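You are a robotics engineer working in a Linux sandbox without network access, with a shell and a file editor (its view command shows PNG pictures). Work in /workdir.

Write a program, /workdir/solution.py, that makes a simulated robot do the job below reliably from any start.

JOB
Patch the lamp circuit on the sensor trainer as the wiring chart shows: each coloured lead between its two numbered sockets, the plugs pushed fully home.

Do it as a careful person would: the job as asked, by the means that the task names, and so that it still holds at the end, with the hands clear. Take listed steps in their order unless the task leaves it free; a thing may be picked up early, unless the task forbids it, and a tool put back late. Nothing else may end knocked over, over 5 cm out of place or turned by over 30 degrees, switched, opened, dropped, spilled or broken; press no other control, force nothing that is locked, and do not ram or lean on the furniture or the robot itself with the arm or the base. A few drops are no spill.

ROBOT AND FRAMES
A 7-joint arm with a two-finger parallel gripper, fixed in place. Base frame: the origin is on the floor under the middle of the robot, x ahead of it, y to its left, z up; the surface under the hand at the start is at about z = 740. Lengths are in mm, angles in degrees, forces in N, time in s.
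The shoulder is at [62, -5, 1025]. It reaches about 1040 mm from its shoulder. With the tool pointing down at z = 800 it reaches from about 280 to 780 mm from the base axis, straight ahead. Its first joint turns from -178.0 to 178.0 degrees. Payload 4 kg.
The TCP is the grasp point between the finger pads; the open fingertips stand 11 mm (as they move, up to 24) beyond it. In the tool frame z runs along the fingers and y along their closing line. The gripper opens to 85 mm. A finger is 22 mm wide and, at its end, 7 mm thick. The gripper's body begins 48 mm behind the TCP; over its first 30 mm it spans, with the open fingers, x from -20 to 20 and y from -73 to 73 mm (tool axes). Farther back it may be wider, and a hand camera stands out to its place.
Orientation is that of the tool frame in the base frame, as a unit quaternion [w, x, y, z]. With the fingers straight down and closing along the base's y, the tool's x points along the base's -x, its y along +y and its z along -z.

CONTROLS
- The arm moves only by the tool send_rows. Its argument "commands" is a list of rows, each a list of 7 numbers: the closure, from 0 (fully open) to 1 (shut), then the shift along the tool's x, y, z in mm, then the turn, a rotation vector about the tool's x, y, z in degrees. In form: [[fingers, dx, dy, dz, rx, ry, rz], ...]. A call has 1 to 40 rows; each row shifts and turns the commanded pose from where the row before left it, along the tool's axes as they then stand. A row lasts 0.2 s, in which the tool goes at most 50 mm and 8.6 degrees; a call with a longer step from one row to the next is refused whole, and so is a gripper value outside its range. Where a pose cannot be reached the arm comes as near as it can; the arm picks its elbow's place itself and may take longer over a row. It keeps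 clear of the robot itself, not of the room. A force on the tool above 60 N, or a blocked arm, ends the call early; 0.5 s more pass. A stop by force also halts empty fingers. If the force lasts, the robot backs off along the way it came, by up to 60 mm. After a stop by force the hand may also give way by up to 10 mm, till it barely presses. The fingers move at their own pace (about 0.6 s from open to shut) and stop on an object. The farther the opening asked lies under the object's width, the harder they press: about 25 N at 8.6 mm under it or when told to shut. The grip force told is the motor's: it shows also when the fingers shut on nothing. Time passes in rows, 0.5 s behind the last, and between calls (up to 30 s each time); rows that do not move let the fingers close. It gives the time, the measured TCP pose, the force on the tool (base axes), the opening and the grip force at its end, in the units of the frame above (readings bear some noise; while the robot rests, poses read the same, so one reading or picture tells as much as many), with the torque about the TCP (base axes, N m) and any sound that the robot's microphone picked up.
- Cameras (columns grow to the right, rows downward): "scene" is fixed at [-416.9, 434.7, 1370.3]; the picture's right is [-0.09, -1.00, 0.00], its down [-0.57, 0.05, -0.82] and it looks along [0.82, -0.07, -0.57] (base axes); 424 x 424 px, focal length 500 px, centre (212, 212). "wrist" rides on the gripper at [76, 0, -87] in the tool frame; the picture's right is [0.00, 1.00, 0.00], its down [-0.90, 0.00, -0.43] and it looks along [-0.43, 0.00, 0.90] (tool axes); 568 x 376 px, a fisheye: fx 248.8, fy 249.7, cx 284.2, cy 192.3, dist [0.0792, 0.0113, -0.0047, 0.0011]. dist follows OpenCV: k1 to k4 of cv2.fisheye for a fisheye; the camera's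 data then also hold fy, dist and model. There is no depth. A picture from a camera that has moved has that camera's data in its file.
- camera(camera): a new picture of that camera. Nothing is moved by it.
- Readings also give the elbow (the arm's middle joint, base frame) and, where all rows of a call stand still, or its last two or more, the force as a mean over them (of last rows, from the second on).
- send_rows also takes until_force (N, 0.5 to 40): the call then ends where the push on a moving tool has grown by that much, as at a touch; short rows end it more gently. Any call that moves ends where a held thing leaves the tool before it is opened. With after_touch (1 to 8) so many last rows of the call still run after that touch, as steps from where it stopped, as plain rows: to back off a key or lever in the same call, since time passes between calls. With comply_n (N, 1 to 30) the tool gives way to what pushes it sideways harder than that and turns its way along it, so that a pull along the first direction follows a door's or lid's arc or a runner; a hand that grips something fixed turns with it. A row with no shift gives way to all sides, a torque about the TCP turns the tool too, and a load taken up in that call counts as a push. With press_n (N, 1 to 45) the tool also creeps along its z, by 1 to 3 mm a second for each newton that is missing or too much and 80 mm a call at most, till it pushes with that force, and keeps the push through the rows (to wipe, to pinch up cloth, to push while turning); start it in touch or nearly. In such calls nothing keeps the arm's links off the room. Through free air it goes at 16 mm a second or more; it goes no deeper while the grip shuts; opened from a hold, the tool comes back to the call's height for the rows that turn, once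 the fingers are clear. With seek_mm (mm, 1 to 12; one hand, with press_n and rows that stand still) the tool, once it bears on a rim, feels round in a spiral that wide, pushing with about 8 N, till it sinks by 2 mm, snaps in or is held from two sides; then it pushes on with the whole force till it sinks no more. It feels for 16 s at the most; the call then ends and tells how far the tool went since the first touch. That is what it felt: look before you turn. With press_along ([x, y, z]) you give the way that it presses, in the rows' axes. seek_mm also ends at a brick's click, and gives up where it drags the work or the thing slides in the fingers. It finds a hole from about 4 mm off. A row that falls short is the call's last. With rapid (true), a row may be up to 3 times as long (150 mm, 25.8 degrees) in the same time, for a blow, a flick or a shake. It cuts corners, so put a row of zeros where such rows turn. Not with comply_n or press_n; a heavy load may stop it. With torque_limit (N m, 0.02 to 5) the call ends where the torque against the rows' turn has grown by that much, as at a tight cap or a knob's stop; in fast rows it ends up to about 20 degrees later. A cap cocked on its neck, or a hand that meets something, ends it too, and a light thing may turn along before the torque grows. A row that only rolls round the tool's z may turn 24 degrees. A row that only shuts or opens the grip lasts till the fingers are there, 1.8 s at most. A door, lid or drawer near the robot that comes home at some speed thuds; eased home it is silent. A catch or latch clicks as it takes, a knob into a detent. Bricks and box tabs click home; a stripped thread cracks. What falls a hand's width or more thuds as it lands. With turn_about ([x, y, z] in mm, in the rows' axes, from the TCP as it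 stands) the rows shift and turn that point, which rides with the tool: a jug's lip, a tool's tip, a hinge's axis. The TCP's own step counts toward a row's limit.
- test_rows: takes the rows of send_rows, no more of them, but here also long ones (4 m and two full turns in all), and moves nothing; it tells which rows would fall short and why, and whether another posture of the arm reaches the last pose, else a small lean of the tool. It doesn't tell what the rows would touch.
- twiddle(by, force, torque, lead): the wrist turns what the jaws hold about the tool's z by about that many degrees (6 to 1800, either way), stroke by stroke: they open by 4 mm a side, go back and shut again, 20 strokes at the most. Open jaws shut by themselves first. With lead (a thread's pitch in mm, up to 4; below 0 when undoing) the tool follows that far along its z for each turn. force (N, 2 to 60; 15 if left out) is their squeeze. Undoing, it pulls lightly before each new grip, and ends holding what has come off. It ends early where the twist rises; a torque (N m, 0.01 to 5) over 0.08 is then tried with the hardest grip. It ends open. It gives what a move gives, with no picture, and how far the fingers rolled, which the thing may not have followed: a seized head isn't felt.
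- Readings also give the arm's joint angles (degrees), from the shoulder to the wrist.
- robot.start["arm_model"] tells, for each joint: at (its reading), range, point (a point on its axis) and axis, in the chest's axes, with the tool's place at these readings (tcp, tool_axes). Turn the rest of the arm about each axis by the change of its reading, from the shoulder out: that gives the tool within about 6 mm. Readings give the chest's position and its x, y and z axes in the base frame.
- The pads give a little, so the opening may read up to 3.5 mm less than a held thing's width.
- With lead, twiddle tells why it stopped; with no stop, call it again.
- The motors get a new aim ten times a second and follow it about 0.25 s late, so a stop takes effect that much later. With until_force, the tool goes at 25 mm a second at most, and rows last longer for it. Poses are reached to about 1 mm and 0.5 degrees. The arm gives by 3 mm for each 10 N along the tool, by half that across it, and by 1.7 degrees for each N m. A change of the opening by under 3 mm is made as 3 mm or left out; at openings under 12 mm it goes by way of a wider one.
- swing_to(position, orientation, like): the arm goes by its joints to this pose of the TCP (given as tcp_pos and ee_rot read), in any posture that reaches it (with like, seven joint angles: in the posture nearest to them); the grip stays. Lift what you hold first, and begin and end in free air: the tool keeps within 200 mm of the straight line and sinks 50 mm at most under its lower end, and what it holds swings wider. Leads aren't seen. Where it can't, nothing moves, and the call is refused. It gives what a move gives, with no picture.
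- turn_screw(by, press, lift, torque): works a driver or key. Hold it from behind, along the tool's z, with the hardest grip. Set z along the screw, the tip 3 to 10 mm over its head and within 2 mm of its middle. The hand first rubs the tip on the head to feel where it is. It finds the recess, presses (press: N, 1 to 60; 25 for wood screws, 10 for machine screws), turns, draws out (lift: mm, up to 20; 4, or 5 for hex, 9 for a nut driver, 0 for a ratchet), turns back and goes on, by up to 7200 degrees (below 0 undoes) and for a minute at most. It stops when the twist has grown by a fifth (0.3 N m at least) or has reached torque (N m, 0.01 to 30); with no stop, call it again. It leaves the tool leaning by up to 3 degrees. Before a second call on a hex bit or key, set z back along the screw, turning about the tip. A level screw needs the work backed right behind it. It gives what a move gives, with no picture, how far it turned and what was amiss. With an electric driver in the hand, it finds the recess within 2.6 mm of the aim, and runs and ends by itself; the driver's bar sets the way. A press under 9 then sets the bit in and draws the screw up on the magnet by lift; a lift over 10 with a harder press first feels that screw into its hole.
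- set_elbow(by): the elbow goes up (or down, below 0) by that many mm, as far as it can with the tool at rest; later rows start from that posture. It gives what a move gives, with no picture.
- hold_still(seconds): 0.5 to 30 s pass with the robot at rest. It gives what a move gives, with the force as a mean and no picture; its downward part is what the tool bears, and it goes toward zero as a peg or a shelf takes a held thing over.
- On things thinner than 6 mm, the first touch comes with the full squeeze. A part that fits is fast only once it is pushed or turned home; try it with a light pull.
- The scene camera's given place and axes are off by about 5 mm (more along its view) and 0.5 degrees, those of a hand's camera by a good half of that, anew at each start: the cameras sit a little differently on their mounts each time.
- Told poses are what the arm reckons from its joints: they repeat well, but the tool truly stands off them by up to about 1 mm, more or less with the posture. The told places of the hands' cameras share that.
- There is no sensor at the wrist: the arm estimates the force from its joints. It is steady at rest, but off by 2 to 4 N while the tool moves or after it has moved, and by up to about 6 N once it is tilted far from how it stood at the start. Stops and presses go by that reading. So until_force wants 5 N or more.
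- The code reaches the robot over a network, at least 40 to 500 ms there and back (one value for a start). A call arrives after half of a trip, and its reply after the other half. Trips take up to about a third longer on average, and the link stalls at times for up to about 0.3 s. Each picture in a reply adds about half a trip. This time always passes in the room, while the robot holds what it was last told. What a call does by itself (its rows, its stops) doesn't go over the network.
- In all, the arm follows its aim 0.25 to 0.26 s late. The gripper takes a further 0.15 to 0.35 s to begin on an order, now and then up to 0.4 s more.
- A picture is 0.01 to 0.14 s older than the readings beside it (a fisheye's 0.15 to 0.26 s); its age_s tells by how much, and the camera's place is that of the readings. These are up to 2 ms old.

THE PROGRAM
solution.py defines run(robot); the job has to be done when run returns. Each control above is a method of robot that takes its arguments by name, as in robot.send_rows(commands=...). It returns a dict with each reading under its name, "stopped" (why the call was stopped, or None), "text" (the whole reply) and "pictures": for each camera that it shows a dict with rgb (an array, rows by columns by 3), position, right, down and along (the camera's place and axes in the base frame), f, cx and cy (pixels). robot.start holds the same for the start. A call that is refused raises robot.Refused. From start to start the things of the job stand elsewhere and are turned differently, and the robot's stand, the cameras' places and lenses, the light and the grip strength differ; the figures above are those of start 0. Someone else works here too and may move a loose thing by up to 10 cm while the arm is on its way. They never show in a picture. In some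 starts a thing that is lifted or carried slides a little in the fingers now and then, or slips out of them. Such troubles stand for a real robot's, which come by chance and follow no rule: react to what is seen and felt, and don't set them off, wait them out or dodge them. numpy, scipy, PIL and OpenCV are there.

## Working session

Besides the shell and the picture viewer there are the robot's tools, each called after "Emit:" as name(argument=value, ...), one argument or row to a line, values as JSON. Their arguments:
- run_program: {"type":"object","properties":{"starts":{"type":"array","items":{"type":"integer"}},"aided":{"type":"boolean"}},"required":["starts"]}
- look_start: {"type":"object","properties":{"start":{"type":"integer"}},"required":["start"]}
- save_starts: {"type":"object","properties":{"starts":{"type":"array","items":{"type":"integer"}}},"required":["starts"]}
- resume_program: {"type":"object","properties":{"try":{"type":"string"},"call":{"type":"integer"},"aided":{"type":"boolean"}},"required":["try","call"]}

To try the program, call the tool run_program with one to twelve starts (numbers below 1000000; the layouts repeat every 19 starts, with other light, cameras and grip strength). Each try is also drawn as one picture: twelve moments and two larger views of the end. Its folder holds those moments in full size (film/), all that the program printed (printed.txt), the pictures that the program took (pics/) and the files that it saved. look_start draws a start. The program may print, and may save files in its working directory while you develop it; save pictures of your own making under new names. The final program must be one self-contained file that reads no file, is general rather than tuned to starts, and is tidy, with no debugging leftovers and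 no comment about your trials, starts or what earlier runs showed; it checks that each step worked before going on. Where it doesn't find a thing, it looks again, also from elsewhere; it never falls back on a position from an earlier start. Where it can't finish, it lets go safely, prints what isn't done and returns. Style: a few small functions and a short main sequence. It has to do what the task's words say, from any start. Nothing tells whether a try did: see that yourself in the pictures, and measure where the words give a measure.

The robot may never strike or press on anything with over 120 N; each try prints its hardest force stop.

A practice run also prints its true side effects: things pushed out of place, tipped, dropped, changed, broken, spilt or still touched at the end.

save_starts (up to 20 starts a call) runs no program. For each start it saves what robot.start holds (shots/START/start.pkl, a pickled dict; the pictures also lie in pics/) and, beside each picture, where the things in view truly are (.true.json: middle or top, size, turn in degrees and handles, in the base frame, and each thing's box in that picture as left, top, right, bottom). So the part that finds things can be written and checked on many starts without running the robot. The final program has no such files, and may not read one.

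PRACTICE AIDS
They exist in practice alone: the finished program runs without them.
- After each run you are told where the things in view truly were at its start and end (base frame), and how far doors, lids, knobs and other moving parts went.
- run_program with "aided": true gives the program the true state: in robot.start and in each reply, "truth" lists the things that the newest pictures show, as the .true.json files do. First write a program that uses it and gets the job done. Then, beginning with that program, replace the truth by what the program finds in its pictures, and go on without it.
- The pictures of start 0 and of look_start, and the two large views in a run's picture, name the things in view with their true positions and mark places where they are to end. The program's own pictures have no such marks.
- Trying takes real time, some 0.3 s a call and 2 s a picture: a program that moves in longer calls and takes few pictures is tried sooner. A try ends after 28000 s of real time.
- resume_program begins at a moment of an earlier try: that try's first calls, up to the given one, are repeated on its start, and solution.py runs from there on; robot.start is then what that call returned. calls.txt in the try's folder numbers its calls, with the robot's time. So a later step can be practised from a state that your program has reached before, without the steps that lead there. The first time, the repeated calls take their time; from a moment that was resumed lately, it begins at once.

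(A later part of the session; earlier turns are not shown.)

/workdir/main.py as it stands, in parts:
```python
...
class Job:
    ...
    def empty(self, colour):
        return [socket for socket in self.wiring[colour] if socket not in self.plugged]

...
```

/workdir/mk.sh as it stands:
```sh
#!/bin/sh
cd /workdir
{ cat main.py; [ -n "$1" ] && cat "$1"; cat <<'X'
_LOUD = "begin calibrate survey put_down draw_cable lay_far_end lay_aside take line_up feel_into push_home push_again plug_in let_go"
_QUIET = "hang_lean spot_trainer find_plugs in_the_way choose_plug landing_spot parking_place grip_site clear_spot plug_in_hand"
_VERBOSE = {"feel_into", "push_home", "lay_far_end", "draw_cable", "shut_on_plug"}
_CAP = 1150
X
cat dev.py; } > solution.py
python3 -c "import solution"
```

Emit:
resume_program(
  try="019_start133",
  call=241,
  aided=true,
)

```text
start 133: the program ran to its end; ended at 737 s after 54 calls; force stops 0; side effects: none; picture: runs/020_start133/film.png
truly, at the start (base frame, mm): red patch lead middle [274.0, 185.0, 744.0]; red plug middle [314.0, 272.0, 745.0], turned -40.0 degrees; red plug middle [350.0, 234.0, 745.0], turned -39.0 degrees; purple patch lead middle [89.0, 414.0, 743.0]; purple plug middle [100.0, 508.0, 745.0], turned -24.0 degrees; purple plug middle [154.0, 483.0, 745.0], turned -25.0 degrees; green patch lead middle [332.0, 136.0, 743.0]; green plug middle [397.0, 203.0, 745.0], turned -62.0 degrees; green plug middle [425.0, 150.0, 745.0], turned -62.0 degrees; black patch lead middle [144.0, 288.0, 742.0]; black plug middle [204.0, 360.0, 745.0], turned -58.0 degrees; black plug middle [235.0, 309.0, 746.0], turned -58.0 degrees; blue patch lead middle [263.0, 307.0, 743.0]; blue plug middle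 [309.0, 373.0, 745.0], turned -34.0 degrees; blue plug middle [359.0, 340.0, 745.0], turned -34.0 degrees; sensor trainer middle [378.0, 461.0, 779.0], turned -47.0 degrees
truly, at the end (base frame, mm): red patch lead middle [291.0, 358.0, 756.0]; red plug middle [302.0, 467.0, 772.0], turned -47.0 degrees; red plug middle [403.0, 358.0, 772.0], turned -48.0 degrees; purple patch lead middle [351.0, 287.0, 758.0]; purple plug middle [378.0, 385.0, 772.0], turned -47.0 degrees; purple plug middle [453.0, 304.0, 772.0], turned -47.0 degrees; green patch lead middle [317.0, 330.0, 757.0]; green plug middle [328.0, 440.0, 772.0], turned -47.0 degrees; green plug middle [428.0, 331.0, 772.0], turned -48.0 degrees; black patch lead middle [242.0, 413.0, 755.0]; black plug middle [252.0, 522.0, 772.0], turned -47.0 degrees; black plug middle [352.0, 413.0, 772.0], turned -48.0 degrees; blue patch lead middle [175.0, 485.0, 755.0]; blue plug middle [227.0, 549.0, 772.0], turned -47.0 degrees; blue plug middle [277.0, 494.0, 772.0], turned -47.0 degrees; sensor trainer middle [378.0, 462.0, 779.0], turned -47.0 degrees
END t=736 plugged=10 unsnapped=[] tries={'purple': 2}
```

```bash
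cd /workdir; python3 tr.py 020_start133 0 2000 v | grep -v -E "^[0-9]+ (pic|survey|trainer)" | tail -45; grep -n "" runs/008_start75/calls.txt | grep camera | sed -n '18,36p' | tr '\n' ';'; python3 tr.py 008_start75 | cut -c1-230 | sed -n 2,9p
```

```text
641 choose_plug [purple(101,-188,4° 0.77),purple(177,-145,-11° 0.70)] -> [purple(101,-188,4° 0.77),1]
641 landing_spot purple(101,-188,4° 0.77) purple(177,-145,-11° 0.70) -> None
641 plug_in purple(101,-188,4° 0.77) 7 None
641 take purple(101,-188,4° 0.77)
645 grip_site purple(101,-186,-1° 0.96) -> [4,F(101.0,-190.2,-1°),[]]
660 take  -> [H([33.9,0.0,19.4] 0.0°),True]
660 line_up purple 7 H([33.9,0.0,19.4] 0.0°)
671 plug_in_hand F(55.1,-53.1,-90°) purple H([33.9,0.0,19.4] 0.0°) -> H([32.1,0.6,22.1] 9.5°)
671 line_up  -> H([32.1,0.6,22.1] 9.5°)
671 feel_into 7 H([32.1,0.6,22.1] 9.5°)
673 . [ 54.9 -50.7 -12.7] F [ 1.2  1.1 -0.3] gap 11.2
674 . [ 55.3 -36.7 -14.7] F [ 1.4  0.3 -0.3] gap 11.2
675 . [ 54.8 -37.8 -13.1] F [ 0.1  0.2 -0.3] gap 11.2
677 . [ 54.7 -34.6 -14.4] F [ 0.8 -2.5 -0.9] gap 11.2
678 . [ 54.5 -30.6 -14.7] F [ 0.2 -6.6 -0.7] gap 11.2
680 . [ 54.4 -26.7 -14.9] F [ 0.4 -4.  -2.9] gap 11.2
680 feel_into  -> True
680 push_home 7 H([32.1,0.6,22.1] 9.5°)
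682 . [ 54.7 -19.8 -14.7] F [  1.  -13.1   1. ] gap 11.2  heard: snap
683 . [ 54.8 -20.1 -14.9] F [-0.4 -3.4 -5.8] gap 10.8
686 . [ 54.8 -20.  -14.8] F [ 0.3 -1.8  0. ] gap 18.0
688 . [ 54.8 -20.1  60.8] F [-0.6  0.  -0.7] gap 18.0
690 in_the_way purple -> None
690 find_plugs purple -> [purple(175,-135,-66° 0.74)]
690 choose_plug [purple(175,-135,-66° 0.74)] -> [purple(175,-135,-66° 0.74),-1]
690 plug_in purple(175,-135,-66° 0.74) 10
690 take purple(175,-135,-66° 0.74)
696 grip_site purple(174,-134,-62° 0.99) -> [4,F(170.1,-135.5,-62°),[]]
711 take  -> [H([34.4,0.0,20.6] 0.0°),True]
711 line_up purple 10 H([34.4,0.0,20.6] 0.0°)
718 plug_in_hand F(166.3,-55.0,-90°) purple H([34.4,0.0,20.6] 0.0°) -> H([32.5,0.8,20.6] 0.0°)
718 line_up  -> H([32.5,0.8,20.6] 0.0°)
718 feel_into 10 H([32.5,0.8,20.6] 0.0°)
721 . [165.  -33.9  -9.6] F [-0.  -0.6 -0.8] gap 11.2
722 . [166.3 -34.4  -9.4] F [-0.6 -0.2  0.5] gap 11.2
724 . [165.8 -29.9  -9.2] F [-1.1 -0.8  0.7] gap 10.8
726 . [165.6 -27.2  -9.2] F [-1.4 -6.2  3.5] gap 10.8
727 . [165.9 -23.5  -9.2] F [-0.9 -4.4  1.7] gap 10.8
727 feel_into  -> True
727 push_home 10 H([32.5,0.8,20.6] 0.0°)
729 . [166.  -16.8  -9.2] F [ -1.  -10.9   5.8] gap 10.8  heard: snap
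730 . [166.  -16.9  -9.4] F [-1.8 -2.6  0.9] gap 10.8
732 . [166.4 -16.   -9.4] F [-0.6  0.8  0.7] gap 18.0
734 . [166.1 -16.5  57.8] F [-0.8  0.  -1.2] gap 18.0

88:88 251.7 s camera;95:95 274.5 s camera;97:97 278.4 s camera;108:108 295.7 s camera;110:110 302.1 s camera;117:117 322.4 s camera;119:119 326.2 s camera;128:128 344.1 s camera;130:130 349.0 s camera;137:137 367.3 s camera;139:139 371.1 s camera;148:148 389.0 s camera;150:150 393.7 s camera;157:157 412.8 s camera;159:159 416.6 s camera;168:168 434.5 s camera;170:170 439.1 s camera;177:177 458.6 s camera;179:179 462.4 s camera;20: #3 [black(-153,-117,0° 0.68),black(-210,-114,-2° 0.66)] ch[(-210,-114,-2° ,1] park[-184.0,-200.0] #4 site[4,F(-210.8,-119.2,-4°),[]] took[[2.9,0.0,19.8],True] lay_far_end
84: #5 [blue(-49,-56,10° 0.80),blue(-107,-65,8° 0.77)] ch[(-107,-65,8° ,1] #6 site[4,F(-106.3,-71.0,10°),[]] took[[3.7,0.0,19.2],True] up1 #7 #8 hand[2.9,0.3,19.2] IN snap
128: #9 [blue(-56,-53,-28° 0.78)] ch[(-56,-53,-28° ,-1] #10 site[4,F(-56.6,-57.5,-28°),[]] took[[4.2,0.0,19.3],True] up3 #11 #12 hand[2.7,0.3,19.3] IN snap
172: #13 [black(-230,-203,168° 0.64),black(-146,-198,-22° 0.64)] ch[(-230,-203,168° ,-1] park[-48.0,-200.0] #14 site[4,F(-226.7,-200.1,-0°),[]] took[[2.3,0.0,20.5],True] lay_far_end
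244: #15 [black(-7,-198,-0° 0.75),black(-48,-207,53° 0.75)] ch[(-48,-207,53° ,1] #16 site[4,F(-44.2,-210.0,54°),[]] took[[4.1,0.0,20.3],True] up2 #17 #18 hand[3.4,0.4,20.3] IN snap
293: #19 [black(-68,-130,-110° 0.84)] ch[(-68,-130,-110° ,1] #20 site[4,F(-70.5,-127.7,-113°),[]] took[[4.7,0.0,19.5],True] up6 #21 #22 hand[-0.3,0.5,19.5] spot[0.0,-74.0]
342: #23 [black(-37,-79,-56° 0.86)] ch[(-37,-79,-56° ,-1] #24 site[4,F(-39.7,-82.0,-57°),[]] took[[2.9,0.0,19.6],True] up6 #25 #26 hand[-2.1,0.6,19.6] spot[-6.0,-80.0]
387: #27 [black(-56,-77,-46° 0.88)] ch[(-56,-77,-46° ,1] #28 site[4,F(-58.0,-80.1,-48°),[]] took[[3.9,0.0,19.5],True] up6 #29 #30 hand[-2.1,0.5,19.5] spot[-6.0,-80.0]
```

Emit:
resume_program(
  try="008_start75",
  call=128,
  aided=true,
)

```text
start 75: the program ran to its end; ended at 502 s after 73 calls; force stops 0; side effects: none; picture: runs/021_start75/film.png
truly, at the start (base frame, mm): red patch lead middle [372.0, 270.0, 743.0]; red plug middle [408.0, 357.0, 745.0], turned -41.0 degrees; red plug middle [453.0, 318.0, 745.0], turned -41.0 degrees; purple patch lead middle [198.0, 652.0, 742.0]; purple plug middle [280.0, 698.0, 745.0], turned -79.0 degrees; purple plug middle [292.0, 639.0, 745.0], turned -79.0 degrees; green patch lead middle [499.0, 239.0, 743.0]; green plug middle [531.0, 327.0, 745.0], turned -38.0 degrees; green plug middle [578.0, 290.0, 745.0], turned -38.0 degrees; black patch lead middle [201.0, 463.0, 743.0]; black plug middle [251.0, 543.0, 745.0], turned -51.0 degrees; black plug middle [289.0, 496.0, 745.0], turned -51.0 degrees; blue patch lead middle [324.0, 411.0, 743.0]; blue plug middle [356.0, 500.0, 745.0], turned -38.0 degrees; blue plug middle [403.0, 463.0, 745.0], turned -38.0 degrees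; sensor trainer middle [504.0, 491.0, 779.0], turned -47.0 degrees
truly, at the end (base frame, mm): red patch lead middle [418.0, 386.0, 759.0]; red plug middle [429.0, 496.0, 772.0], turned -47.0 degrees; red plug middle [529.0, 388.0, 772.0], turned -47.0 degrees; purple patch lead middle [198.0, 652.0, 742.0]; purple plug middle [280.0, 698.0, 745.0], turned -79.0 degrees; purple plug middle [292.0, 639.0, 745.0], turned -79.0 degrees; green patch lead middle [411.0, 365.0, 752.0]; green plug middle [454.0, 470.0, 772.0], turned -47.0 degrees; green plug middle [521.0, 317.0, 745.0], turned -96.0 degrees; black patch lead middle [322.0, 471.0, 756.0]; black plug middle [395.0, 437.0, 748.0], turned -101.0 degrees; black plug middle [378.0, 551.0, 772.0], turned -47.0 degrees; blue patch lead middle [313.0, 492.0, 757.0]; blue plug middle [353.0, 578.0, 772.0], turned -47.0 degrees; blue plug middle [403.0, 524.0, 772.0], turned -47.0 degrees; sensor trainer middle [504.0, 491.0, 779.0], turned -47.0 degrees
Not done: no purple plug is fully home in socket 7.
Not done: no purple plug is fully home in socket 10.
Not done: no green plug is fully home in socket 9.
END t=501 plugged=7 unsnapped=[] tries={'red': 2, 'green': 1}
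```

```bash
cd /workdir && cat > resume_patch.py <<'E'


_b0 = begin
def begin(arm):
    job = _b0(arm)
    job.plugged = {1: "blue", 3: "blue", 2: "black"}
    job.snapped = set(job.plugged)
    return job
_n0 = next_lead
def next_lead(job):
    return "black" if job.empty("black") and job.tries["black"] < 2 else None
E
./mk.sh resume_patch.py
```

```text
(no output)
```

Emit:
resume_program(
  try="008_start75",
  call=128,
  aided=true,
)

```text
start 75: the program ran to its end; ended at 411 s after 31 calls; force stops 0; side effects: none; picture: runs/022_start75/film.png
truly, at the start (base frame, mm): red patch lead middle [372.0, 270.0, 743.0]; red plug middle [408.0, 357.0, 745.0], turned -41.0 degrees; red plug middle [453.0, 318.0, 745.0], turned -41.0 degrees; purple patch lead middle [198.0, 652.0, 742.0]; purple plug middle [280.0, 698.0, 745.0], turned -79.0 degrees; purple plug middle [292.0, 639.0, 745.0], turned -79.0 degrees; green patch lead middle [499.0, 239.0, 743.0]; green plug middle [531.0, 327.0, 745.0], turned -38.0 degrees; green plug middle [578.0, 290.0, 745.0], turned -38.0 degrees; black patch lead middle [201.0, 463.0, 743.0]; black plug middle [251.0, 543.0, 745.0], turned -51.0 degrees; black plug middle [289.0, 496.0, 745.0], turned -51.0 degrees; blue patch lead middle [324.0, 411.0, 743.0]; blue plug middle [356.0, 500.0, 745.0], turned -38.0 degrees; blue plug middle [403.0, 463.0, 745.0], turned -38.0 degrees; sensor trainer middle [504.0, 491.0, 779.0], turned -47.0 degrees
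truly, at the end (base frame, mm): red patch lead middle [372.0, 270.0, 743.0]; red plug middle [408.0, 357.0, 745.0], turned -41.0 degrees; red plug middle [453.0, 318.0, 745.0], turned -41.0 degrees; purple patch lead middle [198.0, 652.0, 742.0]; purple plug middle [280.0, 698.0, 745.0], turned -79.0 degrees; purple plug middle [292.0, 639.0, 745.0], turned -79.0 degrees; green patch lead middle [499.0, 239.0, 743.0]; green plug middle [531.0, 327.0, 745.0], turned -38.0 degrees; green plug middle [578.0, 290.0, 745.0], turned -38.0 degrees; black patch lead middle [377.0, 442.0, 772.0]; black plug middle [479.0, 442.0, 772.0], turned -47.0 degrees; black plug middle [378.0, 550.0, 772.0], turned -47.0 degrees; blue patch lead middle [313.0, 491.0, 759.0]; blue plug middle [353.0, 578.0, 772.0], turned -47.0 degrees; blue plug middle [403.0, 524.0, 772.0], turned -47.0 degrees; sensor trainer middle [504.0, 491.0, 779.0], turned -47.0 degrees
Not done: no red plug is fully home in socket 4.
Not done: no red plug is fully home in socket 8.
Not done: no purple plug is fully home in socket 7.
Not done: no purple plug is fully home in socket 10.
Not done: no green plug is fully home in socket 5.
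Not done: no green plug is fully home in socket 9.
END t=410 plugged=4 unsnapped=[] tries={'black': 1}
```

```bash
cd /workdir; python3 tr.py 022_start75 0 2000 v | grep -v -E "^[0-9]+ (pic|survey|trainer)" | tail -28
```

```text
344 spot_trainer  -> F([475.1 454.1 802. ] 42.0)
344 calibrate F([475.1 454.1 802. ] 42.0)
360 calibrate  -> [F([475.4 463.1 802.1] 43.0),.]
360 begin  -> .
360 {'red': [4,8],'purple': [7,10],'green': [5,9],'black': [2,6],'blue': [1,3]} [ 1.21  1.5   7.3   0.3  -0.58  0.34] [475.4 463.1 802
365 in_the_way black -> None
365 find_plugs black -> [black(-37,-79,-54° 0.87)]
365 choose_plug [black(-37,-79,-54° 0.87)] -> [black(-37,-79,-54° 0.87),-1]
365 plug_in black(-37,-79,-54° 0.87) 6
365 take black(-37,-79,-54° 0.87)
370 grip_site black(-36,-80,-57° 0.83) -> [4,F(-39.0,-81.9,-57°),[]]
386 take  -> [H([34.9,0.0,19.9] 0.0°),True]
386 line_up black 6 H([34.9,0.0,19.9] 0.0°)
393 plug_in_hand F(18.8,-55.5,-90°) black H([34.9,0.0,19.9] 0.0°) -> H([33.7,0.7,23.4] 16.0°)
393 line_up  -> H([33.7,0.7,23.4] 16.0°)
393 feel_into 6 H([33.7,0.7,23.4] 16.0°)
395 . [ 17.5 -54.4 -16.4] F [-0.7  1.  -2.4] gap 10.9
397 . [ 18.2 -40.1 -16.5] F [ 0.2  0.8 -1.5] gap 10.9
398 . [ 17.7 -41.6 -17.7] F [-0.3  2.3 -0.2] gap 10.9
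400 . [ 17.7 -37.5 -16.9] F [ 0.7 -0.8 -0.2] gap 10.9
401 . [ 17.8 -33.2 -16.1] F [ 0.5 -4.9  2.9] gap 10.9
401 feel_into  -> True
401 push_home 6 H([33.7,0.7,23.4] 16.0°)
403 . [ 17.7 -22.7 -15.8] F [ -0.1 -10.7   3.2] gap 10.9  heard: snap
405 . [ 17.8 -23.  -16.1] F [-0.4 -0.1 -0.3] gap 10.9
406 . [ 17.6 -23.1 -17. ] F [ 0.   1.5 -1.2] gap 17.6
408 . [ 17.9 -22.3  58.1] F [ 0.1  2.2 -1.4] gap 17.6
```

```bash
cd /workdir && cp main.py main_v8.py && ./mk.sh && python3 -c "print([(s,s%19) for s in (152,155,156,157,161,162,164,166,170,171,185,189)])"
```

```text
[(152, 0), (155, 3), (156, 4), (157, 5), (161, 9), (162, 10), (164, 12), (166, 14), (170, 18), (171, 0), (185, 14), (189, 18)]
```

Emit:
run_program(
  starts=[152,155,156,157,161,162,164,166,170,171,185,189],
)

```text
start 152: the program ran to its end; ended at 670 s after 261 calls; force stops 0; side effects: none; picture: runs/023_start152/film.png
truly, at the start (base frame, mm): red patch lead middle [274.0, 185.0, 744.0]; red plug middle [314.0, 272.0, 745.0], turned -40.0 degrees; red plug middle [350.0, 234.0, 745.0], turned -39.0 degrees; purple patch lead middle [89.0, 414.0, 743.0]; purple plug middle [100.0, 508.0, 745.0], turned -24.0 degrees; purple plug middle [154.0, 483.0, 745.0], turned -25.0 degrees; green patch lead middle [332.0, 136.0, 743.0]; green plug middle [397.0, 203.0, 745.0], turned -62.0 degrees; green plug middle [425.0, 150.0, 745.0], turned -62.0 degrees; black patch lead middle [144.0, 288.0, 742.0]; black plug middle [204.0, 360.0, 745.0], turned -58.0 degrees; black plug middle [235.0, 309.0, 746.0], turned -58.0 degrees; blue patch lead middle [263.0, 307.0, 743.0]; blue plug middle [309.0, 373.0, 745.0], turned -34.0 degrees; blue plug middle [359.0, 340.0,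 745.0], turned -34.0 degrees; sensor trainer middle [378.0, 461.0, 779.0], turned -47.0 degrees
truly, at the end (base frame, mm): red patch lead middle [292.0, 358.0, 755.0]; red plug middle [303.0, 467.0, 772.0], turned -47.0 degrees; red plug middle [403.0, 358.0, 772.0], turned -48.0 degrees; purple patch lead middle [350.0, 287.0, 758.0]; purple plug middle [378.0, 386.0, 772.0], turned -48.0 degrees; purple plug middle [453.0, 304.0, 772.0], turned -48.0 degrees; green patch lead middle [316.0, 331.0, 759.0]; green plug middle [328.0, 440.0, 772.0], turned -47.0 degrees; green plug middle [428.0, 331.0, 772.0], turned -48.0 degrees; black patch lead middle [243.0, 437.0, 759.0]; black plug middle [252.0, 522.0, 772.0], turned -39.0 degrees; black plug middle [352.0, 413.0, 772.0], turned 132.0 degrees; blue patch lead middle [175.0, 485.0, 756.0]; blue plug middle [227.0, 549.0, 772.0], turned -48.0 degrees; blue plug middle [277.0, 494.0, 772.0], turned -47.0 degrees; sensor trainer middle [378.0, 462.0, 779.0], turned -47.0 degrees
END t=670 plugged=10 unsnapped=[] tries={'purple': 3, 'blue': 2, 'black': 2, 'red': 2, 'green': 2}

start 155: the program ran to its end; ended at 626 s after 242 calls; force stops 0; side effects: none; picture: runs/023_start155/film.png
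truly, at the start (base frame, mm): red patch lead middle [359.0, 339.0, 743.0]; red plug middle [430.0, 391.0, 745.0], turned -75.0 degrees; red plug middle [456.0, 345.0, 745.0], turned -73.0 degrees; purple patch lead middle [182.0, 571.0, 743.0]; purple plug middle [242.0, 645.0, 745.0], turned -57.0 degrees; purple plug middle [274.0, 594.0, 745.0], turned -57.0 degrees; green patch lead middle [469.0, 231.0, 743.0]; green plug middle [521.0, 310.0, 745.0], turned -52.0 degrees; green plug middle [558.0, 263.0, 745.0], turned -52.0 degrees; black patch lead middle [277.0, 484.0, 743.0]; black plug middle [312.0, 572.0, 745.0], turned -40.0 degrees; black plug middle [358.0, 533.0, 745.0], turned -40.0 degrees; blue patch lead middle [339.0, 426.0, 743.0]; blue plug middle [389.0, 506.0, 745.0], turned -50.0 degrees; blue plug middle [426.0, 461.0, 745.0], turned -50.0 degrees
truly, at the end (base frame, mm): red patch lead middle [419.0, 455.0, 759.0]; red plug middle [431.0, 564.0, 772.0], turned -47.0 degrees; red plug middle [531.0, 455.0, 772.0], turned -48.0 degrees; purple patch lead middle [479.0, 383.0, 760.0]; purple plug middle [506.0, 482.0, 772.0], turned -48.0 degrees; purple plug middle [581.0, 400.0, 772.0], turned -48.0 degrees; green patch lead middle [445.0, 426.0, 759.0]; green plug middle [456.0, 537.0, 772.0], turned -47.0 degrees; green plug middle [556.0, 428.0, 772.0], turned -48.0 degrees; black patch lead middle [370.0, 509.0, 759.0]; black plug middle [382.0, 619.0, 772.0], turned -47.0 degrees; black plug middle [481.0, 510.0, 772.0], turned -48.0 degrees; blue patch lead middle [317.0, 559.0, 757.0]; blue plug middle [357.0, 646.0, 772.0], turned -48.0 degrees; blue plug middle [406.0, 592.0, 772.0], turned -48.0 degrees; sensor trainer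 middle [507.0, 558.0, 779.0], turned -48.0 degrees
END t=626 plugged=10 unsnapped=[] tries={'black': 3, 'blue': 2, 'red': 2, 'green': 2, 'purple': 2}

start 156: the program ran to its end; ended at 854 s after 335 calls; force stops 0; side effects: none; picture: runs/023_start156/film.png
truly, at the start (base frame, mm): red patch lead middle [385.0, 253.0, 743.0]; red plug middle [408.0, 348.0, 745.0], turned -34.0 degrees; red plug middle [452.0, 312.0, 746.0], turned -25.0 degrees; purple patch lead middle [189.0, 526.0, 743.0]; purple plug middle [203.0, 619.0, 745.0], turned -27.0 degrees; purple plug middle [256.0, 592.0, 745.0], turned -27.0 degrees; green patch lead middle [460.0, 225.0, 744.0]; green plug middle [507.0, 303.0, 745.0], turned -50.0 degrees; green plug middle [549.0, 262.0, 745.0], turned -48.0 degrees; black patch lead middle [240.0, 340.0, 742.0]; black plug middle [272.0, 429.0, 745.0], turned -38.0 degrees; black plug middle [320.0, 391.0, 745.0], turned -38.0 degrees; blue patch lead middle [292.0, 416.0, 749.0]; blue plug middle [326.0, 504.0, 745.0], turned -40.0 degrees; blue plug middle [372.0, 465.0, 745.0], turned -40.0 degrees
truly, at the end (base frame, mm): red patch lead middle [369.0, 455.0, 755.0]; red plug middle [382.0, 558.0, 772.0], turned -47.0 degrees; red plug middle [483.0, 450.0, 772.0], turned -47.0 degrees; purple patch lead middle [433.0, 378.0, 757.0]; purple plug middle [458.0, 477.0, 772.0], turned -47.0 degrees; purple plug middle [534.0, 396.0, 772.0], turned -47.0 degrees; green patch lead middle [398.0, 422.0, 756.0]; green plug middle [408.0, 531.0, 772.0], turned -47.0 degrees; green plug middle [509.0, 424.0, 772.0], turned -47.0 degrees; black patch lead middle [322.0, 502.0, 758.0]; black plug middle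 [332.0, 612.0, 772.0], turned -47.0 degrees; black plug middle [433.0, 505.0, 772.0], turned -47.0 degrees; blue patch lead middle [270.0, 551.0, 757.0]; blue plug middle [307.0, 639.0, 772.0], turned -47.0 degrees; blue plug middle [357.0, 586.0, 772.0], turned -47.0 degrees; sensor trainer middle [458.0, 554.0, 779.0], turned -47.0 degrees
END t=854 plugged=10 unsnapped=[] tries={'purple': 3, 'blue': 2, 'black': 2, 'red': 3, 'green': 5}

start 157: the program ran to its end; ended at 702 s after 276 calls; force stops 0; side effects: none; picture: runs/023_start157/film.png
truly, at the start (base frame, mm): red patch lead middle [330.0, 341.0, 744.0]; red plug middle [371.0, 427.0, 746.0], turned -44.0 degrees; red plug middle [414.0, 385.0, 745.0], turned -45.0 degrees; purple patch lead middle [104.0, 619.0, 743.0]; purple plug middle [182.0, 673.0, 745.0], turned -74.0 degrees; purple plug middle [199.0, 616.0, 745.0], turned -74.0 degrees; green patch lead middle [431.0, 264.0, 743.0]; green plug middle [454.0, 355.0, 745.0], turned -33.0 degrees; green plug middle [504.0, 323.0, 745.0], turned -33.0 degrees; black patch lead middle [229.0, 494.0, 743.0]; black plug middle [247.0, 585.0, 745.0], turned -28.0 degrees; black plug middle [299.0, 557.0, 745.0], turned -32.0 degrees; blue patch lead middle [290.0, 389.0, 743.0]; blue plug middle [276.0, 481.0, 745.0], turned -11.0 degrees; blue plug middle [333.0, 473.0, 745.0], turned -9.0 degrees
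truly, at the end (base frame, mm): red patch lead middle [397.0, 432.0, 757.0]; red plug middle [407.0, 541.0, 772.0], turned -46.0 degrees; red plug middle [509.0, 434.0, 772.0], turned -47.0 degrees; purple patch lead middle [458.0, 362.0, 759.0]; purple plug middle [483.0, 461.0, 772.0], turned -47.0 degrees; purple plug middle [560.0, 380.0, 772.0], turned -47.0 degrees; green patch lead middle [423.0, 404.0, 758.0]; green plug middle [433.0, 514.0, 772.0], turned -46.0 degrees; green plug middle [534.0, 407.0, 772.0], turned -47.0 degrees; black patch lead middle [347.0, 485.0, 757.0]; black plug middle [356.0, 595.0, 772.0], turned -46.0 degrees; black plug middle [458.0, 488.0, 772.0], turned -47.0 degrees; blue patch lead middle [293.0, 535.0, 756.0]; blue plug middle [331.0, 622.0, 772.0], turned -46.0 degrees; blue plug middle [382.0, 568.0, 772.0], turned -47.0 degrees; sensor trainer middle [483.0, 537.0, 779.0], turned -47.0 degrees
END t=702 plugged=10 unsnapped=[] tries={'black': 3, 'blue': 2, 'red': 3, 'green': 2, 'purple': 2}

start 161: the program ran to its end; ended at 566 s after 257 calls; force stops 0; side effects: none; picture: runs/023_start161/film.png
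truly, at the start (base frame, mm): red patch lead middle [308.0, 189.0, 743.0]; red plug middle [333.0, 280.0, 745.0], turned -34.0 degrees; red plug middle [383.0, 246.0, 745.0], turned -34.0 degrees; purple patch lead middle [97.0, 455.0, 743.0]; purple plug middle [141.0, 539.0, 745.0], turned -46.0 degrees; purple plug middle [183.0, 496.0, 745.0], turned -46.0 degrees; green patch lead middle [424.0, 136.0, 743.0]; green plug middle [431.0, 230.0, 745.0], turned -23.0 degrees; green plug middle [487.0, 206.0, 745.0], turned -23.0 degrees; black patch lead middle [126.0, 350.0, 743.0]; black plug middle [174.0, 431.0, 745.0], turned -49.0 degrees; black plug middle [213.0, 385.0, 745.0], turned -50.0 degrees; blue patch lead middle [247.0, 283.0, 743.0]; blue plug middle [284.0, 370.0, 745.0], turned -41.0 degrees; blue plug middle [330.0, 330.0, 745.0], turned -41.0 degrees
truly, at the end (base frame, mm): red patch lead middle [356.0, 309.0, 758.0]; red plug middle [363.0, 419.0, 772.0], turned -45.0 degrees; red plug middle [467.0, 314.0, 772.0], turned -46.0 degrees; purple patch lead middle [418.0, 240.0, 759.0]; purple plug middle [441.0, 340.0, 772.0], turned -45.0 degrees; purple plug middle [520.0, 261.0, 772.0], turned -45.0 degrees; green patch lead middle [382.0, 282.0, 758.0]; green plug middle [389.0, 392.0, 772.0], turned -45.0 degrees; green plug middle [493.0, 287.0, 772.0], turned -46.0 degrees; black patch lead middle [304.0, 361.0, 758.0]; black plug middle [311.0, 471.0, 772.0], turned -45.0 degrees; black plug middle [415.0, 366.0, 772.0], turned -45.0 degrees; blue patch lead middle [249.0, 410.0, 757.0]; blue plug middle [285.0, 498.0, 772.0], turned -45.0 degrees; blue plug middle [337.0, 445.0, 772.0], turned -45.0 degrees; sensor trainer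 middle [439.0, 416.0, 779.0], turned -45.0 degrees
END t=566 plugged=10 unsnapped=[] tries={'black': 3, 'blue': 2, 'red': 2, 'green': 2, 'purple': 2}

start 162: the program ran to its end; ended at 1152 s after 507 calls; force stops 0; side effects: none; picture: runs/023_start162/film.png
truly, at the start (base frame, mm): red patch lead middle [545.0, 224.0, 743.0]; red plug middle [557.0, 309.0, 745.0], turned -16.0 degrees; red plug middle [615.0, 292.0, 745.0], turned -16.0 degrees; purple patch lead middle [304.0, 449.0, 743.0]; purple plug middle [343.0, 535.0, 745.0], turned -43.0 degrees; purple plug middle [387.0, 495.0, 745.0], turned -43.0 degrees; green patch lead middle [539.0, 139.0, 743.0]; green plug middle [608.0, 203.0, 745.0], turned -66.0 degrees; green plug middle [633.0, 148.0, 745.0], turned -66.0 degrees; black patch lead middle [350.0, 349.0, 743.0]; black plug middle [378.0, 439.0, 745.0], turned -35.0 degrees; black plug middle [426.0, 404.0, 745.0], turned -35.0 degrees; blue patch lead middle [431.0, 287.0, 743.0]; blue plug middle [468.0, 374.0, 745.0], turned -41.0 degrees; blue plug middle [513.0, 334.0, 745.0], turned -41.0 degrees
truly, at the end (base frame, mm): red patch lead middle [522.0, 216.0, 743.0]; red plug middle [549.0, 297.0, 745.0], turned -27.0 degrees; red plug middle [603.0, 272.0, 745.0], turned -25.0 degrees; purple patch lead middle [304.0, 449.0, 743.0]; purple plug middle [343.0, 535.0, 745.0], turned -43.0 degrees; purple plug middle [387.0, 495.0, 745.0], turned -43.0 degrees; green patch lead middle [573.0, 140.0, 744.0]; green plug middle [671.0, 147.0, 745.0], turned 109.0 degrees; green plug middle [628.0, 221.0, 745.0], turned 132.0 degrees; black patch lead middle [350.0, 349.0, 743.0]; black plug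 middle [378.0, 439.0, 745.0], turned -35.0 degrees; black plug middle [426.0, 404.0, 745.0], turned -35.0 degrees; blue patch lead middle [431.0, 287.0, 743.0]; blue plug middle [468.0, 374.0, 745.0], turned -41.0 degrees; blue plug middle [513.0, 334.0, 745.0], turned -41.0 degrees; sensor trainer middle [625.0, 420.0, 779.0], turned -47.0 degrees
of reach
Starting this step again: a place is out of reach
Starting this step again: a place is out of reach
Starting this step again: a place is out of reach
Starting this step again: a place is out of reach
Starting this step again: a place is out of reach
Starting this step again: a place is out of reach
Starting this step again: a place is out of reach
Starting this step again: a place is out of reach
Starting this step again: a place is out of reach
Starting this step again: a place is out of reach
Starting this step again: a place is out of reach
Starting this step again: a place is out of reach
Starting this step again: a place is out of reach
Starting this step again: a place is out of reach
Starting this step again: a place is out of reach
Starting this step again: a place is out of reach
Starting this step again: a place is out of reach
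Starting this step again: a place is out of reach
Starting this step again: a place is out of reach
Starting this step again: a place is out of reach
Starting this step again: a place is out of reach
Starting this step again: a place is out of reach
Starting this step again: a place is out of reach
Starting this step again: a place is out of reach
Starting this step again: a place is out of reach
Starting this step again: a place is out of reach
Starting this step again: a place is out of reach
Starting this step again: a place is out of reach
Starting this step again: a place is out of reach
Starting this step again: a place is out of reach
Starting this step again: a place is out of reach
Starting this step again: a place is out of reach
Starting this step again: a place is out of reach
Starting this step again: a place is out of reach
ug_in
    taken = take(job, plug)
  File "solution.py", line 1261, in g
    try: r = f(*a, **k)
             ~^^^^^^^^^
  File "solution.py", line 1029, in take
    arm.lower(job.above((0, 0), FINGERTIP + 1)[2])
    ~~~~~~~~~^^^^^^^^^^^^^^^^^^^^^^^^^^^^^^^^^^^^^
  File "solution.py", line 688, in lower
    self.move(np.array([x, y, z]), stride=2, guard=6)
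    ~~~~~~~~~^^^^^^^^^^^^^^^^^^^^^^^^^^^^^^^^^^^^^^^^
  File "solution.py", line 665, in move
    self.send(steps, rest, guard)
    ~~~~~~~~~^^^^^^^^^^^^^^^^^^^^
  File "solution.py", line 1287, in _dsend
    if _t() > _CAP: raise RuntimeError("dev time cap")
                    ^^^^^^^^^^^^^^^^^^^^^^^^^^^^^^^^^^
RuntimeError: dev time cap

END t=1152 plugged=0 unsnapped=[] tries={'black': 12, 'blue': 12, 'red': 12, 'green': 11}

start 164: the program ran to its end; ended at 606 s after 259 calls; force stops 0; side effects: none; picture: runs/023_start164/film.png
truly, at the start (base frame, mm): red patch lead middle [382.0, 324.0, 744.0]; red plug middle [437.0, 394.0, 746.0], turned -60.0 degrees; red plug middle [476.0, 352.0, 745.0], turned -55.0 degrees; purple patch lead middle [138.0, 497.0, 742.0]; purple plug middle [180.0, 581.0, 745.0], turned -45.0 degrees; purple plug middle [223.0, 539.0, 746.0], turned -45.0 degrees; green patch lead middle [486.0, 260.0, 743.0]; green plug middle [531.0, 343.0, 745.0], turned -48.0 degrees; green plug middle [572.0, 298.0, 745.0], turned -48.0 degrees; black patch lead middle [241.0, 520.0, 743.0]; black plug middle [289.0, 601.0, 745.0], turned -49.0 degrees; black plug middle [328.0, 556.0, 745.0], turned -49.0 degrees; blue patch lead middle [334.0, 385.0, 745.0]; blue plug middle [376.0, 473.0, 745.0], turned -44.0 degrees; blue plug middle [414.0, 427.0, 745.0], turned -41.0 degrees
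truly, at the end (base frame, mm): red patch lead middle [411.0, 441.0, 758.0]; red plug middle [433.0, 550.0, 772.0], turned -52.0 degrees; red plug middle [523.0, 432.0, 772.0], turned -53.0 degrees; purple patch lead middle [465.0, 365.0, 759.0]; purple plug middle [500.0, 462.0, 772.0], turned -52.0 degrees; purple plug middle [568.0, 374.0, 772.0], turned -53.0 degrees; green patch lead middle [434.0, 411.0, 759.0]; green plug middle [455.0, 520.0, 772.0], turned -52.0 degrees; green plug middle [545.0, 403.0, 772.0], turned -53.0 degrees; black patch lead middle [366.0, 500.0, 759.0]; black plug middle [387.0, 608.0, 772.0], turned -52.0 degrees; black plug middle [478.0, 491.0, 772.0], turned -53.0 degrees; blue patch lead middle [319.0, 555.0, 756.0]; blue plug middle [365.0, 638.0, 772.0], turned -52.0 degrees; blue plug middle [410.0, 579.0, 772.0], turned -52.0 degrees; sensor trainer middle [508.0, 537.0, 779.0], turned -52.0 degrees
END t=605 plugged=10 unsnapped=[] tries={'black': 3, 'blue': 2, 'red': 2, 'green': 2, 'purple': 2}

start 166: the program ran to its end; ended at 695 s after 294 calls; force stops 0; side effects: none; picture: runs/023_start166/film.png
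truly, at the start (base frame, mm): red patch lead middle [373.0, 350.0, 742.0]; red plug middle [390.0, 443.0, 746.0], turned -29.0 degrees; red plug middle [442.0, 414.0, 745.0], turned -29.0 degrees; purple patch lead middle [186.0, 603.0, 743.0]; purple plug middle [257.0, 665.0, 745.0], turned -67.0 degrees; purple plug middle [281.0, 610.0, 745.0], turned -67.0 degrees; green patch lead middle [480.0, 338.0, 743.0]; green plug middle [518.0, 424.0, 745.0], turned -42.0 degrees; green plug middle [562.0, 384.0, 745.0], turned -42.0 degrees; black patch lead middle [303.0, 478.0, 744.0]; black plug middle [322.0, 572.0, 745.0], turned -27.0 degrees; black plug middle [366.0, 543.0, 745.0], turned -25.0 degrees; blue patch lead middle [382.0, 456.0, 743.0]; blue plug middle [426.0, 539.0, 745.0], turned -46.0 degrees; blue plug middle [467.0, 496.0, 745.0], turned -46.0 degrees
truly, at the end (base frame, mm): red patch lead middle [440.0, 478.0, 761.0]; red plug middle [453.0, 588.0, 772.0], turned -34.0 degrees; red plug middle [552.0, 478.0, 772.0], turned -48.0 degrees; purple patch lead middle [499.0, 407.0, 761.0]; purple plug middle [527.0, 506.0, 772.0], turned -48.0 degrees; purple plug middle [601.0, 423.0, 772.0], turned -48.0 degrees; green patch lead middle [465.0, 451.0, 760.0]; green plug middle [478.0, 561.0, 772.0], turned -48.0 degrees; green plug middle [576.0, 451.0, 772.0], turned -48.0 degrees; black patch lead middle [391.0, 533.0, 759.0]; black plug middle [404.0, 643.0, 772.0], turned -48.0 degrees; black plug middle [502.0, 533.0, 772.0], turned -49.0 degrees; blue patch lead middle [339.0, 585.0, 756.0]; blue plug middle [379.0, 671.0, 772.0], turned -48.0 degrees; blue plug middle [428.0, 616.0, 772.0], turned -48.0 degrees; sensor trainer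 middle [529.0, 582.0, 779.0], turned -48.0 degrees
END t=695 plugged=10 unsnapped=[] tries={'black': 3, 'blue': 2, 3: 1, 'red': 3, 4: 1, 'green': 2, 'purple': 2}

start 170: the program ran to its end; ended at 649 s after 273 calls; force stops 0; side effects: none; picture: runs/023_start170/film.png
truly, at the start (base frame, mm): red patch lead middle [372.0, 270.0, 743.0]; red plug middle [408.0, 357.0, 745.0], turned -41.0 degrees; red plug middle [453.0, 318.0, 745.0], turned -41.0 degrees; purple patch lead middle [198.0, 652.0, 742.0]; purple plug middle [280.0, 698.0, 745.0], turned -79.0 degrees; purple plug middle [292.0, 639.0, 745.0], turned -79.0 degrees; green patch lead middle [499.0, 239.0, 743.0]; green plug middle [531.0, 327.0, 745.0], turned -38.0 degrees; green plug middle [578.0, 290.0, 745.0], turned -38.0 degrees; black patch lead middle [201.0, 463.0, 743.0]; black plug middle [251.0, 543.0, 745.0], turned -51.0 degrees; black plug middle [289.0, 496.0, 745.0], turned -51.0 degrees; blue patch lead middle [324.0, 411.0, 743.0]; blue plug middle [356.0, 500.0, 745.0], turned -38.0 degrees; blue plug middle [403.0, 463.0, 745.0], turned -38.0 degrees
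truly, at the end (base frame, mm): red patch lead middle [418.0, 387.0, 757.0]; red plug middle [429.0, 496.0, 772.0], turned -47.0 degrees; red plug middle [530.0, 388.0, 772.0], turned -47.0 degrees; purple patch lead middle [479.0, 317.0, 756.0]; purple plug middle [504.0, 415.0, 772.0], turned -47.0 degrees; purple plug middle [580.0, 334.0, 772.0], turned -47.0 degrees; green patch lead middle [444.0, 359.0, 758.0]; green plug middle [454.0, 469.0, 772.0], turned -47.0 degrees; green plug middle [555.0, 361.0, 772.0], turned -47.0 degrees; black patch lead middle [368.0, 441.0, 758.0]; black plug middle [378.0, 550.0, 772.0], turned -47.0 degrees; black plug middle [479.0, 442.0, 772.0], turned -47.0 degrees; blue patch lead middle [314.0, 491.0, 757.0]; blue plug middle [353.0, 578.0, 772.0], turned -47.0 degrees; blue plug middle [403.0, 524.0, 772.0], turned -47.0 degrees; sensor trainer middle [505.0, 491.0, 779.0], turned -47.0 degrees
END t=648 plugged=10 unsnapped=[] tries={'black': 3, 'blue': 2, 'red': 2, 'green': 2, 'purple': 3}

start 171: the program ran to its end; ended at 605 s after 259 calls; force stops 0; side effects: none; picture: runs/023_start171/film.png
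truly, at the start (base frame, mm): red patch lead middle [274.0, 185.0, 744.0]; red plug middle [314.0, 272.0, 745.0], turned -40.0 degrees; red plug middle [350.0, 234.0, 745.0], turned -39.0 degrees; purple patch lead middle [89.0, 414.0, 743.0]; purple plug middle [100.0, 508.0, 745.0], turned -24.0 degrees; purple plug middle [154.0, 483.0, 745.0], turned -25.0 degrees; green patch lead middle [332.0, 136.0, 743.0]; green plug middle [397.0, 203.0, 745.0], turned -62.0 degrees; green plug middle [425.0, 150.0, 745.0], turned -62.0 degrees; black patch lead middle [144.0, 288.0, 742.0]; black plug middle [204.0, 360.0, 745.0], turned -58.0 degrees; black plug middle [235.0, 309.0, 746.0], turned -58.0 degrees; blue patch lead middle [263.0, 307.0, 743.0]; blue plug middle [309.0, 373.0, 745.0], turned -34.0 degrees; blue plug middle [359.0, 340.0, 745.0], turned -34.0 degrees
truly, at the end (base frame, mm): red patch lead middle [292.0, 358.0, 756.0]; red plug middle [303.0, 467.0, 772.0], turned -47.0 degrees; red plug middle [403.0, 358.0, 772.0], turned -48.0 degrees; purple patch lead middle [351.0, 288.0, 757.0]; purple plug middle [378.0, 386.0, 772.0], turned -47.0 degrees; purple plug middle [453.0, 304.0, 772.0], turned -48.0 degrees; green patch lead middle [317.0, 330.0, 757.0]; green plug middle [328.0, 440.0, 772.0], turned -47.0 degrees; green plug middle [428.0, 331.0, 772.0], turned -48.0 degrees; black patch lead middle [242.0, 413.0, 755.0]; black plug middle [253.0, 522.0, 772.0], turned -47.0 degrees; black plug middle [353.0, 413.0, 772.0], turned -48.0 degrees; blue patch lead middle [176.0, 485.0, 755.0]; blue plug middle [227.0, 549.0, 772.0], turned -47.0 degrees; blue plug middle [278.0, 495.0, 772.0], turned -47.0 degrees; sensor trainer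 middle [378.0, 462.0, 779.0], turned -47.0 degrees
END t=605 plugged=10 unsnapped=[] tries={'purple': 3, 'blue': 2, 'black': 2, 'red': 2, 'green': 2}

start 185: the program ran to its end; ended at 782 s after 286 calls; force stops 0; side effects: none; picture: runs/023_start185/film.png
truly, at the start (base frame, mm): red patch lead middle [373.0, 350.0, 742.0]; red plug middle [390.0, 443.0, 746.0], turned -29.0 degrees; red plug middle [442.0, 414.0, 745.0], turned -29.0 degrees; purple patch lead middle [186.0, 603.0, 743.0]; purple plug middle [257.0, 665.0, 745.0], turned -67.0 degrees; purple plug middle [281.0, 610.0, 745.0], turned -67.0 degrees; green patch lead middle [480.0, 338.0, 743.0]; green plug middle [518.0, 424.0, 745.0], turned -42.0 degrees; green plug middle [562.0, 384.0, 745.0], turned -42.0 degrees; black patch lead middle [303.0, 478.0, 744.0]; black plug middle [322.0, 572.0, 745.0], turned -27.0 degrees; black plug middle [366.0, 543.0, 745.0], turned -25.0 degrees; blue patch lead middle [382.0, 456.0, 743.0]; blue plug middle [426.0, 539.0, 745.0], turned -46.0 degrees; blue plug middle [467.0, 496.0, 745.0], turned -46.0 degrees
truly, at the end (base frame, mm): red patch lead middle [438.0, 461.0, 759.0]; red plug middle [442.0, 572.0, 772.0], turned -44.0 degrees; red plug middle [549.0, 469.0, 772.0], turned -44.0 degrees; purple patch lead middle [501.0, 394.0, 760.0]; purple plug middle [522.0, 495.0, 772.0], turned -44.0 degrees; purple plug middle [602.0, 418.0, 772.0], turned -44.0 degrees; green patch lead middle [464.0, 436.0, 759.0]; green plug middle [469.0, 546.0, 772.0], turned -44.0 degrees; green plug middle [575.0, 444.0, 772.0], turned -44.0 degrees; black patch lead middle [384.0, 513.0, 759.0]; black plug middle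 [389.0, 624.0, 772.0], turned -44.0 degrees; black plug middle [496.0, 521.0, 772.0], turned -44.0 degrees; blue patch lead middle [329.0, 561.0, 756.0]; blue plug middle [363.0, 649.0, 772.0], turned -44.0 degrees; blue plug middle [416.0, 598.0, 772.0], turned -44.0 degrees; sensor trainer middle [518.0, 571.0, 779.0], turned -44.0 degrees
END t=782 plugged=10 unsnapped=[] tries={'black': 3, 'blue': 2, 'red': 3, 'green': 3, 'purple': 2}

start 189: the program ran to its end; ended at 680 s after 264 calls; force stops 0; side effects: none; picture: runs/023_start189/film.png
truly, at the start (base frame, mm): red patch lead middle [372.0, 270.0, 743.0]; red plug middle [408.0, 357.0, 745.0], turned -41.0 degrees; red plug middle [453.0, 318.0, 745.0], turned -41.0 degrees; purple patch lead middle [198.0, 652.0, 742.0]; purple plug middle [280.0, 698.0, 745.0], turned -79.0 degrees; purple plug middle [292.0, 639.0, 745.0], turned -79.0 degrees; green patch lead middle [499.0, 239.0, 743.0]; green plug middle [531.0, 327.0, 745.0], turned -38.0 degrees; green plug middle [578.0, 290.0, 745.0], turned -38.0 degrees; black patch lead middle [201.0, 463.0, 743.0]; black plug middle [251.0, 543.0, 745.0], turned -51.0 degrees; black plug middle [289.0, 496.0, 745.0], turned -51.0 degrees; blue patch lead middle [324.0, 411.0, 743.0]; blue plug middle [356.0, 500.0, 745.0], turned -38.0 degrees; blue plug middle [403.0, 463.0, 745.0], turned -38.0 degrees
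truly, at the end (base frame, mm): red patch lead middle [419.0, 387.0, 758.0]; red plug middle [429.0, 497.0, 772.0], turned -46.0 degrees; red plug middle [530.0, 389.0, 772.0], turned -47.0 degrees; purple patch lead middle [480.0, 317.0, 757.0]; purple plug middle [505.0, 416.0, 772.0], turned -47.0 degrees; purple plug middle [581.0, 335.0, 772.0], turned -47.0 degrees; green patch lead middle [445.0, 359.0, 758.0]; green plug middle [454.0, 470.0, 772.0], turned -47.0 degrees; green plug middle [556.0, 362.0, 772.0], turned -47.0 degrees; black patch lead middle [368.0, 441.0, 758.0]; black plug middle [378.0, 550.0, 772.0], turned -46.0 degrees; black plug middle [480.0, 443.0, 772.0], turned -47.0 degrees; blue patch lead middle [315.0, 490.0, 757.0]; blue plug middle [353.0, 578.0, 772.0], turned -47.0 degrees; blue plug middle [404.0, 524.0, 772.0], turned -47.0 degrees; sensor trainer middle [505.0, 492.0, 779.0], turned -47.0 degrees
END t=680 plugged=10 unsnapped=[] tries={'black': 3, 'blue': 2, 'red': 2, 'green': 2, 'purple': 3}
```

```bash
cd /workdir; python3 tr.py 023_start162 0 130 v | cut -c1-170 | head -60; python3 tr.py 023_start162 | cut -c1-200 | sed -n '1,6p;28,32p'
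```

```text
0 begin
0 spot_trainer  -> F([602.6 402.1 802. ] 42.0)
0 calibrate F([602.6 402.1 802. ] 42.0)
8 pic 0
12 pic 1
15 pic 2
15 calibrate  -> [F([596.9 390.4 798. ] 42.4),.]
15 begin  -> .
15 {'red': [4,8],'purple': [7,10],'green': [5,9],'black': [2,6],'blue': [1,3]} [ 3.78  1.99 -1.01 -0.11  0.02  0.01] [596.9 390.4 798
15 survey
18 pic 3
18 trainer [596.9 388.9 798. ] 42.45 plugged [] loose set()
18 in_the_way blue -> black
24 pic 4
24 find_plugs black -> [black(-184,-133,18° 0.73),black(-125,-120,16° 0.72)]
24 choose_plug [black(-184,-133,18° 0.73),black(-125,-120,16° 0.72)] -> [black(-184,-133,18° 0.73),1]
24 lay_aside black(-184,-133,18° 0.73) 1
24 parking_place black -> [296.0,-104.0]
24 take black(-184,-133,18° 0.73)
29 pic 5
29 grip_site black(-183,-133,16° 0.69) -> [4,F(-182.1,-136.4,16°),[]]
32 !! take a place is out of reach
32 let_go
34 survey
36 pic 6
36 trainer [596.9 388.9 798. ] 42.46 plugged [] loose set()
36 in_the_way blue -> black
42 pic 7
42 find_plugs black -> [black(-125,-121,16° 0.72),black(-184,-133,17° 0.72)]
42 choose_plug [black(-125,-121,16° 0.72),black(-184,-133,17° 0.72)] -> [black(-125,-121,16° 0.72),-1]
42 lay_aside black(-125,-121,16° 0.72) -1
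42 parking_place black -> [296.0,-104.0]
42 take black(-125,-121,16° 0.72)
47 pic 8
47 grip_site black(-125,-121,16° 0.70) -> [4,F(-123.5,-124.4,16°),[]]
50 !! take a place is out of reach
50 let_go
52 survey
54 pic 9
54 trainer [596.7 389.1 798. ] 42.47 plugged [] loose set()
54 in_the_way blue -> black
54 find_plugs black -> [black(-124,-120,16° 0.71),black(-183,-133,16° 0.70)]
54 choose_plug [black(-124,-120,16° 0.71),black(-183,-133,16° 0.70)] -> [black(-183,-133,16° 0.70),1]
54 lay_aside black(-183,-133,16° 0.70) 1
54 parking_place black -> [296.0,-104.0]
54 take black(-183,-133,16° 0.70)
59 pic 10
59 grip_site black(-183,-134,18° 0.69) -> [10,F(-180.1,-143.4,18°),[]]
62 !! take a place is out of reach
62 let_go
64 survey
66 pic 11
66 trainer [596.5 388.9 798. ] 42.45 plugged [] loose set()
66 in_the_way blue -> black
71 pic 12
71 find_plugs black -> [black(-124,-120,16° 0.72),black(-183,-132,18° 0.71)]
71 choose_plug [black(-124,-120,16° 0.72),black(-183,-132,18° 0.71)] -> [black(-124,-120,16° 0.72),-1]
71 lay_aside black(-124,-120,16° 0.72) -1
71 parking_place black -> [296.0,-104.0]
71 take black(-124,-120,16° 0.72)
 #0 #1 #2
15: #3 #4 [black(-184,-133,18° 0.73),black(-125,-120,16° 0.72)] ch[(-184,-133,18° ,1] park[296.0,-104.0] #5 site[4,F(-182.1,-136.4,16°),[]] !!take a place is out of reach let_go
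34: #6 #7 [black(-125,-121,16° 0.72),black(-184,-133,17° 0.72)] ch[(-125,-121,16° ,-1] park[296.0,-104.0] #8 site[4,F(-123.5,-124.4,16°),[]] !!take a place is out of reach let_go
52: #9 [black(-124,-120,16° 0.71),black(-183,-133,16° 0.70)] ch[(-183,-133,16° ,1] park[296.0,-104.0] #10 site[10,F(-180.1,-143.4,18°),[]] !!take a place is out of reach let_go
64: #11 #12 [black(-124,-120,16° 0.72),black(-183,-132,18° 0.71)] ch[(-124,-120,16° ,-1] park[296.0,-104.0] #13 site[-4,F(-125.3,-116.3,16°),[]] !!take a place is out of reach let_go
81: #14 #15 [black(-125,-120,16° 0.72),black(-183,-132,18° 0.70)] ch[(-183,-132,18° ,1] park[296.0,-104.0] #16 site[-4,F(-185.2,-128.1,18°),[]] !!take a place is out of reach let_go
394: #65 [red(38,-89,32° 0.91),red(89,-57,31° 0.81)] ch[(89,-57,31° ,-1] park[296.0,-104.0] #66 site[4,F(91.2,-59.4,30°),[]] !!take a place is out of reach let_go
407: #67 [red(38,-89,32° 0.92),red(89,-57,30° 0.81)] ch[(38,-89,32° ,1] land[70.5,-114.0] #68 site[12,F(44.5,-98.3,32°),[]] !!take a place is out of reach let_go
420: #69 [red(38,-89,32° 0.93),red(89,-57,30° 0.79)] ch[(89,-57,30° ,-1] park[296.0,-104.0] #70 site[-4,F(87.3,-52.8,31°),[]] !!take a place is out of reach let_go
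433: #71 [red(38,-89,32° 0.92),red(89,-57,31° 0.80)] ch[(38,-89,32° ,1] land[70.5,-114.0] #72 site[-12,F(31.9,-77.4,32°),[]] !!take a place is out of reach let_go
445: #73 [red(38,-89,32° 0.92),red(89,-57,31° 0.80)] ch[(89,-57,31° ,-1] park[296.0,-104.0] #74 site[12,F(95.3,-66.3,32°),[]] !!take a place is out of reach let_go
```

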